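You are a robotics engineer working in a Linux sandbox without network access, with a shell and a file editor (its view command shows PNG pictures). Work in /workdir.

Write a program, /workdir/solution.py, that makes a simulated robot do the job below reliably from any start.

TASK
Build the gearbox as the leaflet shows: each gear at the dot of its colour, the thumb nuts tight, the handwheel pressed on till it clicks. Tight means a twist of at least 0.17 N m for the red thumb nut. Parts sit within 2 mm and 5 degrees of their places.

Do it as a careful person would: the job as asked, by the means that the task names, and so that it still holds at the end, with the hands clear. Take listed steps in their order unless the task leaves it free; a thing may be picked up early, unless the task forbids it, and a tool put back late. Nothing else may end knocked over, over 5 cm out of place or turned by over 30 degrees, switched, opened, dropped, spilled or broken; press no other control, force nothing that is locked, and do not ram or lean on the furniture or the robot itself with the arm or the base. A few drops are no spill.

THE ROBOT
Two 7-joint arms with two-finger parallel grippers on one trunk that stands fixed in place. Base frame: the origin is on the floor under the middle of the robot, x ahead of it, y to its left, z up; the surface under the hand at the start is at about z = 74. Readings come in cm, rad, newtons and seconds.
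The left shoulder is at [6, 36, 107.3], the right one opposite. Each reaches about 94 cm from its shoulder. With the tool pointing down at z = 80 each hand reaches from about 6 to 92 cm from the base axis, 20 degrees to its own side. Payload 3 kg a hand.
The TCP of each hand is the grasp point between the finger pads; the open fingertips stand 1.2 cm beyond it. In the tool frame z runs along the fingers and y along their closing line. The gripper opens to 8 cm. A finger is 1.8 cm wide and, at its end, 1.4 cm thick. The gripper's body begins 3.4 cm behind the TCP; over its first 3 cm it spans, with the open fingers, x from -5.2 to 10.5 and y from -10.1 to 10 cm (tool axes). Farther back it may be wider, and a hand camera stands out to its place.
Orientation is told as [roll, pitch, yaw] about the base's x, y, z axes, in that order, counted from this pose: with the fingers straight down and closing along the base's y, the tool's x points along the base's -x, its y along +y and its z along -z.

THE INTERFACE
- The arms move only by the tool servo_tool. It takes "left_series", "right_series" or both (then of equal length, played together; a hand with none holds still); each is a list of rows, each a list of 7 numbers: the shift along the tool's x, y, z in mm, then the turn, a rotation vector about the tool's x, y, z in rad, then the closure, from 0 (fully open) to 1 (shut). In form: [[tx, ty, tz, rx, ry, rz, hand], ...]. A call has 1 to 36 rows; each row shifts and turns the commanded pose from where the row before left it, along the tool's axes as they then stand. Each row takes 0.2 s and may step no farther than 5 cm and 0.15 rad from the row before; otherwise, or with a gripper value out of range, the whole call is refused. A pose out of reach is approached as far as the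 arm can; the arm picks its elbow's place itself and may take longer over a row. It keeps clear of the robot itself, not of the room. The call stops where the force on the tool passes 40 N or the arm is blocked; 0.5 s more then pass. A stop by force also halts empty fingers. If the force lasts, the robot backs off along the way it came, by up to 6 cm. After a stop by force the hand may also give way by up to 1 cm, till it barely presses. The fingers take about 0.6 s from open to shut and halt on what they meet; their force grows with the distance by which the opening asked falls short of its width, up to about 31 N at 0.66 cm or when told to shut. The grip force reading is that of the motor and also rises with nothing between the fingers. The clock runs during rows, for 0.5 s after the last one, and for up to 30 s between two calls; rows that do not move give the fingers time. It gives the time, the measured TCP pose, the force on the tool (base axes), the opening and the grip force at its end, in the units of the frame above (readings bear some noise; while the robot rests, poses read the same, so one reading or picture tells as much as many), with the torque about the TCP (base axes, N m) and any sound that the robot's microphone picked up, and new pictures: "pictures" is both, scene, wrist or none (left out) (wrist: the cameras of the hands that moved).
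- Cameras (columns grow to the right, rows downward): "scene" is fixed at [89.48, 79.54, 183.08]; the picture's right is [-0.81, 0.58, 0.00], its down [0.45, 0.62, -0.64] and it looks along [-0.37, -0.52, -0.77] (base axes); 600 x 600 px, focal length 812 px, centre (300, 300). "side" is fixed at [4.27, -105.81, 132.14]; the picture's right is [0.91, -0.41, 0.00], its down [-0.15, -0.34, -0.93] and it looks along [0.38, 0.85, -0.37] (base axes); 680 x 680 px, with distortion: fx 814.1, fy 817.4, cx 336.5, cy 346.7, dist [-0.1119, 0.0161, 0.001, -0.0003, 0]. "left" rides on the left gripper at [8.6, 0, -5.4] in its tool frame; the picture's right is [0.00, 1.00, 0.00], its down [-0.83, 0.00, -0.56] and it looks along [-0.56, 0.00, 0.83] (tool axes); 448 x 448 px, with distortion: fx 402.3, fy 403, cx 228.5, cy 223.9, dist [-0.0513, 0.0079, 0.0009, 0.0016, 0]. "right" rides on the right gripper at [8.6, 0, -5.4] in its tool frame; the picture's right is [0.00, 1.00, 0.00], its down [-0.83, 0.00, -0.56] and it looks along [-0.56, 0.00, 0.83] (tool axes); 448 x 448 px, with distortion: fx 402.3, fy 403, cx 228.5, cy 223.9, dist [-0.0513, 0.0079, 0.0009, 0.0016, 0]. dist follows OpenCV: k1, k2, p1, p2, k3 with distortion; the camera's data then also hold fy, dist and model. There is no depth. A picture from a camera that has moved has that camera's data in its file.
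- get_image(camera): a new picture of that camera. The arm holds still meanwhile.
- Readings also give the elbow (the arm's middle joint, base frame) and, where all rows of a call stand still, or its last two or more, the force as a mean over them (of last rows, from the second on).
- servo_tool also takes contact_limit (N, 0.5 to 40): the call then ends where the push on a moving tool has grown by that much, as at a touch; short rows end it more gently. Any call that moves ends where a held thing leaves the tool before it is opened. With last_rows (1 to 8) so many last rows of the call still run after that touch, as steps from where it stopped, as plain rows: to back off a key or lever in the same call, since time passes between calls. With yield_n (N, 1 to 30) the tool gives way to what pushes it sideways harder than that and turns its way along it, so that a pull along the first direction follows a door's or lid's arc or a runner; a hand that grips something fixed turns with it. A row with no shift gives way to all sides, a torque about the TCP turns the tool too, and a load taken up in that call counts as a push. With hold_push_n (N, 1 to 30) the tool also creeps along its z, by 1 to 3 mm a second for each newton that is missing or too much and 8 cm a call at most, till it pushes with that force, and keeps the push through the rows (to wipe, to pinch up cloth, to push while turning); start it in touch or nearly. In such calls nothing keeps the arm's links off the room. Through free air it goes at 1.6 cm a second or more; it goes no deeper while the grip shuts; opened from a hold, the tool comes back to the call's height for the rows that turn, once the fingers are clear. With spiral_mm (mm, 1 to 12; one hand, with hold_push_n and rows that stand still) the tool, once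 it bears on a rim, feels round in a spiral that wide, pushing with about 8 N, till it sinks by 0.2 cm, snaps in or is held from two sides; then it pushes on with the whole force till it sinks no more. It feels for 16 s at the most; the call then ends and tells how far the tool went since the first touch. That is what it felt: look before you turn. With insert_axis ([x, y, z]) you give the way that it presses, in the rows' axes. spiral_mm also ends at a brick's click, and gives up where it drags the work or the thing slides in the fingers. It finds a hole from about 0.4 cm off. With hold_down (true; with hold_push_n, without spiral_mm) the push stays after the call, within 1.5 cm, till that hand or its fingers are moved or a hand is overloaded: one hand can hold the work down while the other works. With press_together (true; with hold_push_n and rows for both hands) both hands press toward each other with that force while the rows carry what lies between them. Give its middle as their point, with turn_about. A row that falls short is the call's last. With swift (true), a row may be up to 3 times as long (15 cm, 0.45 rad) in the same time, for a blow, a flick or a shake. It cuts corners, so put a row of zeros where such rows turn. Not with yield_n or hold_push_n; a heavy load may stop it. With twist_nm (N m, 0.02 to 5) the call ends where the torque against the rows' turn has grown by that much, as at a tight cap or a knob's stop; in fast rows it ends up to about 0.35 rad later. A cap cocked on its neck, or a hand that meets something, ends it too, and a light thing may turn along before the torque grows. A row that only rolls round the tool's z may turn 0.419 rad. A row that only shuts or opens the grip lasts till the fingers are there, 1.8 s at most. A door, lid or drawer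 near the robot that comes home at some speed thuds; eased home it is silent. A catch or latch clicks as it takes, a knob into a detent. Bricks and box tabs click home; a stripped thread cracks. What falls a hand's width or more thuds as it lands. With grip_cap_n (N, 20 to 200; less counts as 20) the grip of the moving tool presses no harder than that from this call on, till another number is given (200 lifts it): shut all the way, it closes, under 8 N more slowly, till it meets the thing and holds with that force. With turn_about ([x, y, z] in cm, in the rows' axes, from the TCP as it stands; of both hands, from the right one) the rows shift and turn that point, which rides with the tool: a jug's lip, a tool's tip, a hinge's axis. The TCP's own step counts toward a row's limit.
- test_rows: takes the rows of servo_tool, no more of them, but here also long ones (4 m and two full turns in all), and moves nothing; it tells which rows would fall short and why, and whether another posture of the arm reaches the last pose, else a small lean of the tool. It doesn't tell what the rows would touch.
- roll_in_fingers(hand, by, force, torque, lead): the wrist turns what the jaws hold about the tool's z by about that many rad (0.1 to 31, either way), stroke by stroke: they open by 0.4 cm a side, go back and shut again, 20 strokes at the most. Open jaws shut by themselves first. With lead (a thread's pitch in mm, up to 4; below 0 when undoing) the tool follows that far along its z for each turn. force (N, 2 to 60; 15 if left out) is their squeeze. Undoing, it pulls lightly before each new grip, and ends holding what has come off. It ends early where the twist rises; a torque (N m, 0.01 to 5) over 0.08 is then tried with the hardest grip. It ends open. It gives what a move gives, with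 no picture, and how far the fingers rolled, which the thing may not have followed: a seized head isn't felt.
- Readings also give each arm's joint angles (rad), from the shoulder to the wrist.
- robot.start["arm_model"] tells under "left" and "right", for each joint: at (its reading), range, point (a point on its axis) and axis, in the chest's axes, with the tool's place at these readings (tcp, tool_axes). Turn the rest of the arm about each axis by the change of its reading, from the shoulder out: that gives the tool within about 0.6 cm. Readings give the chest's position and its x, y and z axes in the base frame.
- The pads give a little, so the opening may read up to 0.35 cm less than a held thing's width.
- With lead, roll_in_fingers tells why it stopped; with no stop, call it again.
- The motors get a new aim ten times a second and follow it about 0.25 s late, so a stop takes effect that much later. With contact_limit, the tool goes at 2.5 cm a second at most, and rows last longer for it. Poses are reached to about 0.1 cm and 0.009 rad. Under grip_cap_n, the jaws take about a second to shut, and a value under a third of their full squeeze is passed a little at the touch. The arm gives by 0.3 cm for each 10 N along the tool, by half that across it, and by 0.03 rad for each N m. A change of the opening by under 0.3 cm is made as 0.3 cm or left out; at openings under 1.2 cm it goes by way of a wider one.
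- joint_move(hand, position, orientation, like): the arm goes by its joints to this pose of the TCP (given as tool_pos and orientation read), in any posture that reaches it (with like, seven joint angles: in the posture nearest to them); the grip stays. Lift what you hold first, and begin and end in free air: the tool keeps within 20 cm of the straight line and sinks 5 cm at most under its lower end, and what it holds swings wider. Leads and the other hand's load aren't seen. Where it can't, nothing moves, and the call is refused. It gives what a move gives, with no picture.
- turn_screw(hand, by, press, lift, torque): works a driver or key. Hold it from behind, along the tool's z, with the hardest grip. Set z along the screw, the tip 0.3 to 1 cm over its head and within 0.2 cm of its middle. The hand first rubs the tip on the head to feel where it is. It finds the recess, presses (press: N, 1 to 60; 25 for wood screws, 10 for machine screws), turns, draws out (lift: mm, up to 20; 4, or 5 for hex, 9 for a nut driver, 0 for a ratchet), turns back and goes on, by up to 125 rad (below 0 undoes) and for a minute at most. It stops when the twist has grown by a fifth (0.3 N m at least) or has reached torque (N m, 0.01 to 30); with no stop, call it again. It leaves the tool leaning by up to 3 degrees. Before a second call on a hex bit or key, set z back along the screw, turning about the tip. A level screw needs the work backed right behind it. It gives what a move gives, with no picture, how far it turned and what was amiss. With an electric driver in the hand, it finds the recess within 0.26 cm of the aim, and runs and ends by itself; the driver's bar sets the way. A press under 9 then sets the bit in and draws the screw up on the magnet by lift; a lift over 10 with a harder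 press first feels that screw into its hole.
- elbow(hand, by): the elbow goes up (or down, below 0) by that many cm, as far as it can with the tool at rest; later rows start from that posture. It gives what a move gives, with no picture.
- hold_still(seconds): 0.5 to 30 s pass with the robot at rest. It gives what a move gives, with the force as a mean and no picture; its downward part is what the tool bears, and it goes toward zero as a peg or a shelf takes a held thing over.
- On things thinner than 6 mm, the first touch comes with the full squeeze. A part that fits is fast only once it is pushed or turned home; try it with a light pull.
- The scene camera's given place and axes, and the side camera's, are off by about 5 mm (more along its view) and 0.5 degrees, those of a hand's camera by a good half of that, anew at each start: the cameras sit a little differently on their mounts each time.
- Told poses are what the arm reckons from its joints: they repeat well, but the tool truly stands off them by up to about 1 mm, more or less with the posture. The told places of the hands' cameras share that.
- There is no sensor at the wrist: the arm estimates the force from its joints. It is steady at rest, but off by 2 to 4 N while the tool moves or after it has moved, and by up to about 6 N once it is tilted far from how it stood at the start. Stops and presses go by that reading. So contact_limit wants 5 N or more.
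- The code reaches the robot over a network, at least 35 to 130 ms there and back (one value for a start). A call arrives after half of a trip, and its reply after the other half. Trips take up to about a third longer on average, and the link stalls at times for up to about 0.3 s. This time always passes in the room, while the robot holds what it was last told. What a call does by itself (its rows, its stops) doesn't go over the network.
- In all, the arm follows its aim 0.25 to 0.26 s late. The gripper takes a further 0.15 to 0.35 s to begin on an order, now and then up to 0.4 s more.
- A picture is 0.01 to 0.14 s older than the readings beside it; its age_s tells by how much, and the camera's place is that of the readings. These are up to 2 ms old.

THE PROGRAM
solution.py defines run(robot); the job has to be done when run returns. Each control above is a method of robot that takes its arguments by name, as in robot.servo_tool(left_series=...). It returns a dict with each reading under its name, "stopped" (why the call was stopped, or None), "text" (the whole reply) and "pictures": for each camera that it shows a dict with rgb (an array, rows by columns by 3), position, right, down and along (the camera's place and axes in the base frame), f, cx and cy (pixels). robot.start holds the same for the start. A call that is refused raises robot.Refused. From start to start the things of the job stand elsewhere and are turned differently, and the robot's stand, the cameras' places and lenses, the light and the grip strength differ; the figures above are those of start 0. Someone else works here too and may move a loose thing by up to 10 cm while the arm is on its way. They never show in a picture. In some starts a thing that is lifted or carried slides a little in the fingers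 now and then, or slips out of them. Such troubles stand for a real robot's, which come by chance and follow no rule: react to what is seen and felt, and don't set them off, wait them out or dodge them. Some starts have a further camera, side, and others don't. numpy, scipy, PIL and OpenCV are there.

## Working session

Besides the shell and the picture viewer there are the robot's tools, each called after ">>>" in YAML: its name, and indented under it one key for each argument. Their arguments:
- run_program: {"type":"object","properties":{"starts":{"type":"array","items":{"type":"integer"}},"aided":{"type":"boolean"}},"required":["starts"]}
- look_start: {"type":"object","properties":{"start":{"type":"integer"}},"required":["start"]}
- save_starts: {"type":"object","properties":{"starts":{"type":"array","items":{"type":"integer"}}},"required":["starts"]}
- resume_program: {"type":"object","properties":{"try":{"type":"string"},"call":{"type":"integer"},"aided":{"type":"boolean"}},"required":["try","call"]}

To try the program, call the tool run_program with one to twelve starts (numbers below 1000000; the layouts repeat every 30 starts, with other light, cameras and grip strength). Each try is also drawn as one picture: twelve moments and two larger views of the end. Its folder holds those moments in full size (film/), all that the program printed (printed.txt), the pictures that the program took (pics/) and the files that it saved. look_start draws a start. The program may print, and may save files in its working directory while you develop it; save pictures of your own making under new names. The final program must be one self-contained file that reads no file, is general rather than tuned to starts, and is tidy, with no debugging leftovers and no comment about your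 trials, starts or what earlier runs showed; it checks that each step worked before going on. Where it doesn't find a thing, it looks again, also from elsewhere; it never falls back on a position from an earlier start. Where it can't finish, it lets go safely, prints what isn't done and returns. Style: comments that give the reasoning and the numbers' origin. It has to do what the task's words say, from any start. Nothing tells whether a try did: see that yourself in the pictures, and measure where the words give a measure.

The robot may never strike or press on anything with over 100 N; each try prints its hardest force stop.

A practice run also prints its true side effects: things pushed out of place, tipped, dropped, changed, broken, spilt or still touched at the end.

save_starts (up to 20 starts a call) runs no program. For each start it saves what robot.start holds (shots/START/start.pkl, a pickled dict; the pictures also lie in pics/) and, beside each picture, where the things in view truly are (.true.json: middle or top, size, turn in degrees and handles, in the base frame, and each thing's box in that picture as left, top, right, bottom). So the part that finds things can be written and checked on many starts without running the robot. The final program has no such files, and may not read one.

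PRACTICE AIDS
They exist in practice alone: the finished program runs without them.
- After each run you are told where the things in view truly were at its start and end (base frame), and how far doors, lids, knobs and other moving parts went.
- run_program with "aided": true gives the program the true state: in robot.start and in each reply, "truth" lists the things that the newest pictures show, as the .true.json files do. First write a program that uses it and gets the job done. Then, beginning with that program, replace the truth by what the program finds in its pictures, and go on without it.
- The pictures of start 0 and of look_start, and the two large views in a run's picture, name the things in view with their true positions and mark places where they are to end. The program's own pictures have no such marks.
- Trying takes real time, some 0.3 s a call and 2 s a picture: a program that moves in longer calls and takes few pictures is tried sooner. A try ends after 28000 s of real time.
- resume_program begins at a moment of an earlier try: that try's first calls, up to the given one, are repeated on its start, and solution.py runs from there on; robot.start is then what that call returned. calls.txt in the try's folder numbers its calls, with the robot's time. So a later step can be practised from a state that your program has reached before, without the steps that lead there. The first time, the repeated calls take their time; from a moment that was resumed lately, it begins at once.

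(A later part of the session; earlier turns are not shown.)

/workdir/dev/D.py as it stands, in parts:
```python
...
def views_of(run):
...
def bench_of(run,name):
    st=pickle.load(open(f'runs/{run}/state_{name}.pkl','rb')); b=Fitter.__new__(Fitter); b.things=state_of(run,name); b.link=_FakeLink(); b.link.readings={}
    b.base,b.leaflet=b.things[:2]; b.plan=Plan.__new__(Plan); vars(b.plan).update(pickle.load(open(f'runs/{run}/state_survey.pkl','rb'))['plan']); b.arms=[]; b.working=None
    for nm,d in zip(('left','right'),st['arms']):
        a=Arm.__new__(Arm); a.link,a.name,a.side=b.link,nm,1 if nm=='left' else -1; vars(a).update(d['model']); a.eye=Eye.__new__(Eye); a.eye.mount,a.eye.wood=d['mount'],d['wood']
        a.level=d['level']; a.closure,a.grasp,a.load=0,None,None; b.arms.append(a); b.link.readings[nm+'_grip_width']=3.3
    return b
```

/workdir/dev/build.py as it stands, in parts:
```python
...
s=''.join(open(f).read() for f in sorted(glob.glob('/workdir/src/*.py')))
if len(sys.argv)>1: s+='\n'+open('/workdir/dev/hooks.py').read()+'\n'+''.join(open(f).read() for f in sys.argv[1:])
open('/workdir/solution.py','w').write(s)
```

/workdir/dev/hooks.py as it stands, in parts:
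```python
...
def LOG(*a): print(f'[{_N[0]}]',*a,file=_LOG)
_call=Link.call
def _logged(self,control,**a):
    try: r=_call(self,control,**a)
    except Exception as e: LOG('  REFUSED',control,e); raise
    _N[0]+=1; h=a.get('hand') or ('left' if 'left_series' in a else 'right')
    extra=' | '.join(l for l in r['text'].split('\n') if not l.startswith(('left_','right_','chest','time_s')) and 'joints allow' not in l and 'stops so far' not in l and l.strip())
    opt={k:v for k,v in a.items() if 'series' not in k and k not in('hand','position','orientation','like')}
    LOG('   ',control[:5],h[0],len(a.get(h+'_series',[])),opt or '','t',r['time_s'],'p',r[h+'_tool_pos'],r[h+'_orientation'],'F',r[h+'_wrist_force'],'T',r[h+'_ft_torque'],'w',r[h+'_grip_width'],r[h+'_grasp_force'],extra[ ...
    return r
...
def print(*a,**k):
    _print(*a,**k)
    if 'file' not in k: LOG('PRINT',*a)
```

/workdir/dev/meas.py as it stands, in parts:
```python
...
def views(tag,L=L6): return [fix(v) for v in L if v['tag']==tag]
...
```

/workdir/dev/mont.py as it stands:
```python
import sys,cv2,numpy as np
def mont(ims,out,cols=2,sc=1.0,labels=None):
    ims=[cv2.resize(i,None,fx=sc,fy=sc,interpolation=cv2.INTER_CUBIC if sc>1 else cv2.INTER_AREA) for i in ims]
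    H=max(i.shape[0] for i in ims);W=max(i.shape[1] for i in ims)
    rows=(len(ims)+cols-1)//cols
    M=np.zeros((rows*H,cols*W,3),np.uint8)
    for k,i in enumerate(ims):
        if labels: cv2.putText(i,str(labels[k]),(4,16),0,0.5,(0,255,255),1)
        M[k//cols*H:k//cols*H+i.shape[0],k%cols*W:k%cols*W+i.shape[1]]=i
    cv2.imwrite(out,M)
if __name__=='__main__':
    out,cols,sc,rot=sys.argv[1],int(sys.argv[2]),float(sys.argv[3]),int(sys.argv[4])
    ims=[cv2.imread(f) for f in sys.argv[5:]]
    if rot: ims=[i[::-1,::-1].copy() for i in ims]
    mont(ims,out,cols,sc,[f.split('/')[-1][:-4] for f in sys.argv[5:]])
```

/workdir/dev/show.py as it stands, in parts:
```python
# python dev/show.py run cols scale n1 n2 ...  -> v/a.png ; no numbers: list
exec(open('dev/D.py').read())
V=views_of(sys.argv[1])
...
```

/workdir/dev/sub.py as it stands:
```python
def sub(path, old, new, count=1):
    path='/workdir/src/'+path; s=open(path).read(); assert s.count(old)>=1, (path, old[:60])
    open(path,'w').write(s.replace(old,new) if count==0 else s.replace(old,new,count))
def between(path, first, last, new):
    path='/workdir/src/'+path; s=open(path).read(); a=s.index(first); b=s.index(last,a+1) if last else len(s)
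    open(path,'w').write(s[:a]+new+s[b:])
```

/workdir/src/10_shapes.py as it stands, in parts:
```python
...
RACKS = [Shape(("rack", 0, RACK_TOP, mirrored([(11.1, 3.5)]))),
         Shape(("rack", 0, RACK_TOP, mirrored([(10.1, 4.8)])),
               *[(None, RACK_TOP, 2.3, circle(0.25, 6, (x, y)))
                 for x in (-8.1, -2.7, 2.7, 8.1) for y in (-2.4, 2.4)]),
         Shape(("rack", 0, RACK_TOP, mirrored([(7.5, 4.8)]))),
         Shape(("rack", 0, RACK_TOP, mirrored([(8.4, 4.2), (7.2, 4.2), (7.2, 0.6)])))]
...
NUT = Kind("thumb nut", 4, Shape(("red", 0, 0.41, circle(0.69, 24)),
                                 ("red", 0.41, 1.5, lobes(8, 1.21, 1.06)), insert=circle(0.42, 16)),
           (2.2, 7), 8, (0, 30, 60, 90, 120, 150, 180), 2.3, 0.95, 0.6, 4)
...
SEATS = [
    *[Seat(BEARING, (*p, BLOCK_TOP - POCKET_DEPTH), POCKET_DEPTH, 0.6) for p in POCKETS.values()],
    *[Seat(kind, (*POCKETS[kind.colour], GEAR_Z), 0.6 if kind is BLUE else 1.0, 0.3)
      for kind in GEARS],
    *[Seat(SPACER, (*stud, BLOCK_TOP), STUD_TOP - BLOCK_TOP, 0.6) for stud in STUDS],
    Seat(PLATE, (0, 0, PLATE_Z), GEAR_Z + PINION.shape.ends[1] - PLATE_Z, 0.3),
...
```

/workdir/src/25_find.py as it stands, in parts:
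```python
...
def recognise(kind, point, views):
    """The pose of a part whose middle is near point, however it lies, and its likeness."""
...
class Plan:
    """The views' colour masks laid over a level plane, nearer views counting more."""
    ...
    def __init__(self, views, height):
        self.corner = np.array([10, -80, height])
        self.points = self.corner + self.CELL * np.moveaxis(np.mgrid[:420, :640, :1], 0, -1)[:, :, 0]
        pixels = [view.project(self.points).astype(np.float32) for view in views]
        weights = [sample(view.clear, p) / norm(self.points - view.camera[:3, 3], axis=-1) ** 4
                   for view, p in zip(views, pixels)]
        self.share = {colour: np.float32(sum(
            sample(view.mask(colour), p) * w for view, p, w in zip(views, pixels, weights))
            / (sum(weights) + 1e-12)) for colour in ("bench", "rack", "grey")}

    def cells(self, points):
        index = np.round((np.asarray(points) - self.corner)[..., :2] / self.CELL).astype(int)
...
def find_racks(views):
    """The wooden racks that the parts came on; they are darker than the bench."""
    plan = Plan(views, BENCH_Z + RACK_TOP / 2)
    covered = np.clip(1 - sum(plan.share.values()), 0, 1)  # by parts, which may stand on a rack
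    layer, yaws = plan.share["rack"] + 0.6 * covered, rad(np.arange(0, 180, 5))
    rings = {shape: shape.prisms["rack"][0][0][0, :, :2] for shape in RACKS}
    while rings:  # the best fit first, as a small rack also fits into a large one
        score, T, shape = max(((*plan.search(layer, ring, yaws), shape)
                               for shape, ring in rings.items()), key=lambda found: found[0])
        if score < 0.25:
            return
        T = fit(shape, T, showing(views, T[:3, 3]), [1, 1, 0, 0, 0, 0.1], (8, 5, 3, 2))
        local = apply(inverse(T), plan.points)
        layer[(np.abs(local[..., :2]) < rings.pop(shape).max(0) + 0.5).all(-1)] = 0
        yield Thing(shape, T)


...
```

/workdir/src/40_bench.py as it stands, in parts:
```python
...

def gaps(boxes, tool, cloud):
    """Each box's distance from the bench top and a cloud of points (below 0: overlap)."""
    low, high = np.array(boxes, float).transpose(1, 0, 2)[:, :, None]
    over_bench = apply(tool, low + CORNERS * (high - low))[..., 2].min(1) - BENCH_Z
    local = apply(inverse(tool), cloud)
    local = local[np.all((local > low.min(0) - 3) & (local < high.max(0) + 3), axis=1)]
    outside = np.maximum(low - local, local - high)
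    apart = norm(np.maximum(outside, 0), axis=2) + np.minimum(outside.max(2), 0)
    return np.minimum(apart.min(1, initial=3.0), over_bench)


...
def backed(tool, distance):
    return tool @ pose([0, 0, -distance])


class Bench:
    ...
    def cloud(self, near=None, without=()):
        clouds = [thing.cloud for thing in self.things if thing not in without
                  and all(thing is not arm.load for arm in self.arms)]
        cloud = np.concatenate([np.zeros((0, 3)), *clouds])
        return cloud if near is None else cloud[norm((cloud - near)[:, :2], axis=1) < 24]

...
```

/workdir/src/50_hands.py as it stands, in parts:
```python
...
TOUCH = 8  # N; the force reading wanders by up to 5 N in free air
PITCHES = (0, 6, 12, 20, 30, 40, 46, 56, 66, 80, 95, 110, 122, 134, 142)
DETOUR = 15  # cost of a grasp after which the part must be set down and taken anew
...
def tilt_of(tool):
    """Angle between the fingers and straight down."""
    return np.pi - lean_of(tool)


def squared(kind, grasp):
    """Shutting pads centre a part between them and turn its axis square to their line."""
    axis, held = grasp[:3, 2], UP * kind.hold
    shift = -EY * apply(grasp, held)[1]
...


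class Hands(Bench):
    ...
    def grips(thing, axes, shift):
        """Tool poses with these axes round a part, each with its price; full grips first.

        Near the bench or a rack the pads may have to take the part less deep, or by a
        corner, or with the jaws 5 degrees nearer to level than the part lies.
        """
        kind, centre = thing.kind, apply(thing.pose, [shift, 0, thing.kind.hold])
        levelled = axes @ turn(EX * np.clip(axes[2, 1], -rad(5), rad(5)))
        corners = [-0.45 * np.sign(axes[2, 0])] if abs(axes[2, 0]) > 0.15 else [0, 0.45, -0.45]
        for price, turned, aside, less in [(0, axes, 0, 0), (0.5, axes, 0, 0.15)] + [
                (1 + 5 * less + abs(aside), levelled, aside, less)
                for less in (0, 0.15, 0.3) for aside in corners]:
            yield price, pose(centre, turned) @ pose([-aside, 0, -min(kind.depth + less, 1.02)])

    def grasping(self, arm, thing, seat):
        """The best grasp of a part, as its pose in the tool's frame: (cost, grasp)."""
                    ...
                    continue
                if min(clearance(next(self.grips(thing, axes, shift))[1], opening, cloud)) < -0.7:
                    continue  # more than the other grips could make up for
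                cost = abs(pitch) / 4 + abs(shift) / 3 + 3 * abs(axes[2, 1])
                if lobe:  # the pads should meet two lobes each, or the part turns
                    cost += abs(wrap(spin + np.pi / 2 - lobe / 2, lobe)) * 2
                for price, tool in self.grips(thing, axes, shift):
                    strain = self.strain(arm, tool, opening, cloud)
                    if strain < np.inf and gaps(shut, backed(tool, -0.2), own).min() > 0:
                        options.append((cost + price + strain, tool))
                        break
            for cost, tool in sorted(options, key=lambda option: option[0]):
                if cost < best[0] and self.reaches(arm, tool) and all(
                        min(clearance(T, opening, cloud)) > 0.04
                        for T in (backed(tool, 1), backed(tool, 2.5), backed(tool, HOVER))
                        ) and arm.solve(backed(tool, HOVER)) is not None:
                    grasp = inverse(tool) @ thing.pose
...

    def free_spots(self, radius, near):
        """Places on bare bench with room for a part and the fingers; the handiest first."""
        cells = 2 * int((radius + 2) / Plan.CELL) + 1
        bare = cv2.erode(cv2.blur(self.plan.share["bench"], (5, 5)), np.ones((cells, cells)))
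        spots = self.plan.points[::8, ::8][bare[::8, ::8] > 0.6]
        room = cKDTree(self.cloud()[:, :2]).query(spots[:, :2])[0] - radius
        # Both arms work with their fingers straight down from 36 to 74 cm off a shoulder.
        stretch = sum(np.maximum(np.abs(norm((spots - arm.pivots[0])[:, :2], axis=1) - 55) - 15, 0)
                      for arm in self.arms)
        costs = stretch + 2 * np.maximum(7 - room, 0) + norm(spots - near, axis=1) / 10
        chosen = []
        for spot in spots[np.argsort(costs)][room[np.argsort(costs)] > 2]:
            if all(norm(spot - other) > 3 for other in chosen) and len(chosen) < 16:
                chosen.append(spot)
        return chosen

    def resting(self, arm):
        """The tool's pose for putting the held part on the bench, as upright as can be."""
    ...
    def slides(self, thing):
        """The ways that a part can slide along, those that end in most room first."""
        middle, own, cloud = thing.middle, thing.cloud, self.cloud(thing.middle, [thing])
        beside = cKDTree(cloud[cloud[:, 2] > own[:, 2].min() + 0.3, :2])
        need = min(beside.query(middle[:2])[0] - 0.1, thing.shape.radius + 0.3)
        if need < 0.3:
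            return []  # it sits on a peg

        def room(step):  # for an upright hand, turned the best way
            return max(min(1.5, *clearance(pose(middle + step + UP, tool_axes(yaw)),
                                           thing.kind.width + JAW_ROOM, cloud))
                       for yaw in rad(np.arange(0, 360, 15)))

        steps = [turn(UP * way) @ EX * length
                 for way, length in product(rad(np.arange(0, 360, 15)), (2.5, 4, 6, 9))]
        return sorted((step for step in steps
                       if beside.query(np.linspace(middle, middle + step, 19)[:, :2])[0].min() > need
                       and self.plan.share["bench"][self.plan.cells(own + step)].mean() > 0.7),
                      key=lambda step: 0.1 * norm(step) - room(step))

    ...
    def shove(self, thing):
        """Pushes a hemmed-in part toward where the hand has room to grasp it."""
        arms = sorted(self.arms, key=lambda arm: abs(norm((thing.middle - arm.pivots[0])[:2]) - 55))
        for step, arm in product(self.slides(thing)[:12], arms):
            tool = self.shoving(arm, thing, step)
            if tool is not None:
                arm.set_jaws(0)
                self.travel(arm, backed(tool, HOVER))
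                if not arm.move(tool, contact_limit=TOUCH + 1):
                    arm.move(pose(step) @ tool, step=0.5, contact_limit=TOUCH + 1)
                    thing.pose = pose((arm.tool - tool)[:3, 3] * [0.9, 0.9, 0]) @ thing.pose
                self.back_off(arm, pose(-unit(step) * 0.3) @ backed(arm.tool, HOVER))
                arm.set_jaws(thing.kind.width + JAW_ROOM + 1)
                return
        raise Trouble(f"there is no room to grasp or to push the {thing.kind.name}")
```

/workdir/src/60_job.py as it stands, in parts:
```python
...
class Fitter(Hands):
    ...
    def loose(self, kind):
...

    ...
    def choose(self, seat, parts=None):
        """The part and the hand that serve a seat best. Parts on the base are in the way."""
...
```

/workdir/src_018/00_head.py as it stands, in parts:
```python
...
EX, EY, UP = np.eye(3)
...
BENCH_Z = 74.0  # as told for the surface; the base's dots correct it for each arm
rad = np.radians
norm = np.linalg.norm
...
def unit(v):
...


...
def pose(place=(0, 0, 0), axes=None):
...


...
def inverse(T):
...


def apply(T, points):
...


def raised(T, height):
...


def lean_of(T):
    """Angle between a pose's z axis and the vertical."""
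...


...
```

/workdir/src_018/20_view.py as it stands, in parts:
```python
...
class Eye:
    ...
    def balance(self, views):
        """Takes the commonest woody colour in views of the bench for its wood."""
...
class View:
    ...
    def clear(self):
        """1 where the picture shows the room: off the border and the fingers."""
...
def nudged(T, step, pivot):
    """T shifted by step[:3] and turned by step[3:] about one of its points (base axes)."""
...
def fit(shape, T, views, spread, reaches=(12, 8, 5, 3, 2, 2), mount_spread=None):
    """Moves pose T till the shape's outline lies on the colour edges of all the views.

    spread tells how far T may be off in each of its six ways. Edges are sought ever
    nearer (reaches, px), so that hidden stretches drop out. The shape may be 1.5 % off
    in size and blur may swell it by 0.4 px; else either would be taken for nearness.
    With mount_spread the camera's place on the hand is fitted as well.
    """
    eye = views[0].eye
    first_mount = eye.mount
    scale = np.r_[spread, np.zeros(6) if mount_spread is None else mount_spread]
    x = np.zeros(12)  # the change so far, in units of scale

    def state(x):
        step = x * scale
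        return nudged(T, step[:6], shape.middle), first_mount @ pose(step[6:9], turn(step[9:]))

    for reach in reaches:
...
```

View /workdir/v/a.png

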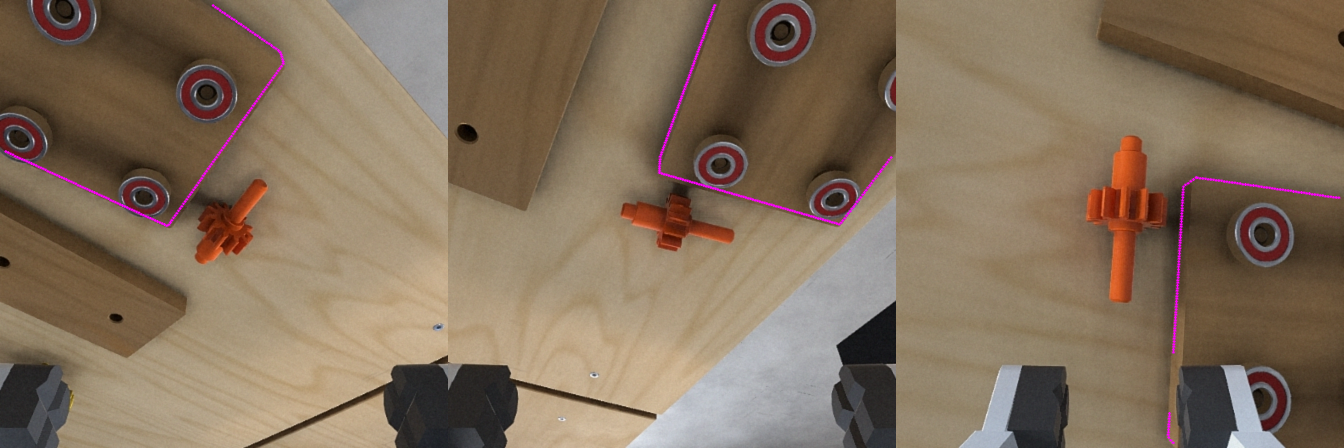

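```bash
cd /workdir && python - <<'E'
exec(open('dev/sub.py').read())
sub('40_bench.py','def gaps(boxes, tool, cloud):','def gaps(boxes, tool, cloud, floor=BENCH_Z):')
sub('40_bench.py','[..., 2].min(1) - BENCH_Z','[..., 2].min(1) - floor')
sub('50_hands.py','gaps(shut, backed(tool, -0.2), own).min() > 0','gaps(shut, backed(tool, -0.2), own, 0).min() > 0')
sub('50_hands.py','122, 134, 142)','122, 134, 142, 152, 165, 180)')
between('50_hands.py','        corners = [-0.45','            yield price','''        corners = -np.sign(axes[2, 0]) * np.array([0.45, 0.65] if abs(axes[2, 0]) > 0.15 else [0])
        corners = corners if corners.any() else (0, 0.45, -0.45)
        for price, turned, aside, less in [(0, axes, 0, 0), (0.5, axes, 0, 0.15)] + [
                (1 + 5 * less + abs(aside), levelled, aside, less)
                for aside in corners for less in (0, 0.2, 0.42)]:
''')
sub('50_hands.py','''        corners = -np.sign(axes[2, 0]) * np.array([0.45, 0.65] if abs(axes[2, 0]) > 0.15 else [0])
        corners = corners if corners.any() else (0, 0.45, -0.45)
''','''        low = -np.sign(axes[2, 0])  # the side of the pads that is nearer to the bench
        corners = (0.45 * low, 0.65 * low) if abs(axes[2, 0]) > 0.15 else (0, 0.45, -0.45)
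''')
sub('50_hands.py','''                      key=lambda step: 0.1 * norm(step) - room(step))''','''                      key=lambda step: (norm(step) + self.stretch(middle + step).min()) / 10
                      - room(step))''')
sub('50_hands.py','''        # Both arms work with their fingers straight down from 36 to 74 cm off a shoulder.
        stretch = sum(np.maximum(np.abs(norm((spots - arm.pivots[0])[:, :2], axis=1) - 55) - 15, 0)
                      for arm in self.arms)
        costs = stretch + 2''','''        costs = self.stretch(spots).sum(0) + 2''')
sub('50_hands.py','''    def free_spots(''','''    def stretch(self, points):
        """For each arm, how far points lie outside its best range: 40 to 70 cm off the shoulder."""
        return np.array([np.maximum(abs(norm((points - arm.pivots[0])[..., :2], axis=-1) - 55) - 15, 0)
                         for arm in self.arms])

    def free_spots(''')
sub('50_hands.py','''        arms = sorted(self.arms, key=lambda arm: abs(norm((thing.middle - arm.pivots[0])[:2]) - 55))
''','''        arms = [self.arms[n] for n in np.argsort(self.stretch(thing.middle))]
''')
sub('25_find.py','''            / (sum(weights) + 1e-12)) for colour in ("bench", "rack", "grey")}
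''','''            / (sum(weights) + 1e-12)) for colour in ("bench", "rack", "grey")}
        self.seen = sum(weights) > 0
''')
sub('25_find.py','''    covered = np.clip(1 - sum(plan.share.values()), 0, 1)  # by parts, which may stand on a rack
''','''    covered = plan.seen * np.clip(1 - sum(plan.share.values()), 0, 1)  # parts may hide a rack
''')
sub('20_view.py','''    eye = views[0].eye
''','''    if not views:
        return T
    eye = views[0].eye
''')
s=open('dev/hooks.py').read()
s=s.replace("def _logged(self,control,**a):\n","_T0=_tm.time()\ndef _logged(self,control,**a):\n    if _tm.time()-_T0>LIMIT*60: LOG('PRINT real-time limit'); raise SystemExit\n")
s=s.replace("_N=[0];","LIMIT=130; _N=[0];")
open('dev/hooks.py','w').write(s)
E
cat > dev/t.py <<'E'
exec(open('dev/D.py').read())
for run,ns in (('019_start18',(88,90)),('019_start2',(75,77))):
    b=bench_of(run,'survey'); W=[v for v in views_of(run) if v.n in ns]
    t=max(b.loose(NUT),key=lambda t:lean_of(t.pose)); t.pose,sc=recognise(NUT,t.middle,W)
    for k in range(4):
        t0=time.time(); c,arm,_=b.choose(SEATS[14],[t]); g=b.grasping(arm,t,SEATS[14])[1]; print(run,t.middle,np.degrees(lean_of(t.pose)).round(),arm.name,round(c,1),np.degrees(tilt_of(g)).round(),apply(g,UP*NUT.hold),'%.0fs'%(time.time()-t0))
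        if c<15: break
        tool=t.pose@inverse(g); arm.load,arm.grasp=t,squared(NUT,g)
        b.link.readings[arm.name+'_tool_pos']=tool[:3,3]; b.link.readings[arm.name+'_orientation']=[0,0,0]
        t0=time.time(); T=b.resting(arm); t.pose=T@arm.grasp; arm.load=None; print('   rest',t.middle,np.degrees(lean_of(t.pose)).round(),np.degrees(tilt_of(T)).round(),'%.0fs'%(time.time()-t0))
        L=np.degrees(lean_of(t.pose)); want=0 if L<35 else 44 if L<65 else 90 if L<118 else 180
        ax=unit(np.cross(UP,t.pose[:3,2])) if L>1 else EX; t.pose=nudged(t.pose,np.r_[0,0,0,ax*rad(want-L)],NUT.shape.middle); t.pose=raised(t.pose,74-t.cloud[:,2].min())
for run in ('019_start6','019_start20'):
    V=[v for v in views_of(run) if 'sweep' in v.tag][:18]
    for h in ('left','right'):
        W=[v for v in V if v.hand==h]; e=W[0].eye
        for v in W: v.eye=e
        e.balance(W)
    print([(RACKS.index(t.shape),t.pose[:2,3].round(1).tolist()) for t in find_racks(V)])
E
python dev/t.py
```

```text
019_start18 [ 64.237 -22.313  74.741] 179.0 right 56.8 134.0 [-0.65  0.    1.02] 6s
   rest [ 42.    -16.     75.332] 112.0 22.0 2s
019_start18 [ 42.    -16.     75.134] 90.0 right 30.2 40.0 [-0.45 -0.    0.8 ] 1s
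   rest [ 42.    -16.     74.902] 15.0 25.0 1s
019_start18 [ 42.   -16.    74.75] 0.0 left 2.4 0.0 [0.  0.  0.6] 0s
019_start2 [ 38.421 -18.576  74.765] 180.0 left 57.9 134.0 [-0.45 -0.    1.02] 6s
   rest [42.     2.    75.321] 105.0 29.0 2s
019_start2 [42.     2.    75.167] 90.0 left 34.7 56.0 [-0.45 -0.    0.8 ] 1s
   rest [42.     2.    74.995] 30.0 26.0 3s
019_start2 [42.    2.   74.75] 0.0 right 2.5 0.0 [0.  0.  0.6] 1s
[(0, [64.8, 39.0]), (1, [58.1, -16.9]), (2, [43.7, 32.7]), (3, [91.0, 69.2])]
[(1, [59.3, -19.1]), (0, [57.0, 34.9]), (2, [44.0, 32.8])]
```

```bash
cd /workdir && cat > dev/t.py <<'E'
exec(open('dev/D.py').read())
_s=Plan.search; S=[]
def s2(self,*a): r=_s(self,*a); S.append(r[0]); return r
Plan.search=s2
for s in (0,2,6,7,11,12,14,17,18,20,22,27):
    V=[v for v in views_of(f'019_start{s}') if 'sweep' in v.tag][:18]
    for h in ('left','right'):
        W=[v for v in V if v.hand==h]; e=W[0].eye
        for v in W: v.eye=e
        e.balance(W)
    S.clear(); R=[(RACKS.index(t.shape),t.pose[:2,3].round().astype(int).tolist()) for t in find_racks(V)]
    print(s,R,np.round([max(S[:4]),max(S[4:7]),max(S[7:9]),S[9]],2))
E
python dev/t.py
```

```text
0 [(1, [61, -18]), (2, [38, 29]), (3, [40, 7]), (0, [54, 39])] [0.7  0.63 0.56 0.53]
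2 [(1, [45, -33]), (0, [49, 19]), (2, [32, 13])] [0.78 0.77 0.66 0.23]
6 [(0, [65, 39]), (1, [58, -17]), (2, [44, 33]), (3, [91, 69])] [0.8  0.74 0.67 0.27]
7 [(1, [60, -27]), (0, [60, 25]), (2, [47, 25]), (3, [45, -2])] [0.68 0.62 0.58 0.41]
11 [(0, [52, 27]), (1, [50, -28]), (2, [35, 19]), (3, [35, -1])] [0.84 0.71 0.7  0.55]
12 [(0, [68, 22]), (1, [68, -35]), (3, [52, -10]), (2, [55, 16])] [0.64 0.64 0.6  0.43]
14 [(0, [67, 41]), (1, [73, -1]), (2, [48, 43]), (3, [72, 74])] [0.69 0.67 0.67 0.35]
17 [(1, [52, -23]), (0, [49, 33]), (2, [38, 34]), (3, [98, 46])] [0.81 0.64 0.59 0.27]
18 [(1, [55, -15]), (0, [52, 41]), (2, [40, 36]), (3, [35, 13])] [0.72 0.69 0.57 0.36]
20 [(1, [59, -19]), (0, [57, 35]), (2, [44, 33])] [0.75 0.75 0.67 0.22]
22 [(0, [66, 39]), (1, [74, -5]), (3, [45, 9]), (2, [48, 35])] [0.73 0.7  0.61 0.57]
27 [(1, [56, -28]), (0, [51, 28]), (2, [40, 26]), (3, [42, 5])] [0.76 0.73 0.67 0.25]
```

```bash
cd /workdir && ls && wc -l src/*.py && cat dev/build.py && cat dev/x_all.py
```

```text
__pycache__
dev
pics
runs
shots
solution.py
src
src_018
start0
v
   93 src/00_head.py
  199 src/10_shapes.py
  292 src/20_view.py
  197 src/25_find.py
  147 src/30_arm.py
  227 src/40_bench.py
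  329 src/50_hands.py
  388 src/60_job.py
 1872 total
# python dev/build.py [experiment file]  -> solution.py ; without argument: the final program
import sys,glob
s=''.join(open(f).read() for f in sorted(glob.glob('/workdir/src/*.py')))
if len(sys.argv)>1: s+='\n'+open('/workdir/dev/hooks.py').read()+'\n'+''.join(open(f).read() for f in sys.argv[1:])
open('/workdir/solution.py','w').write(s)
```

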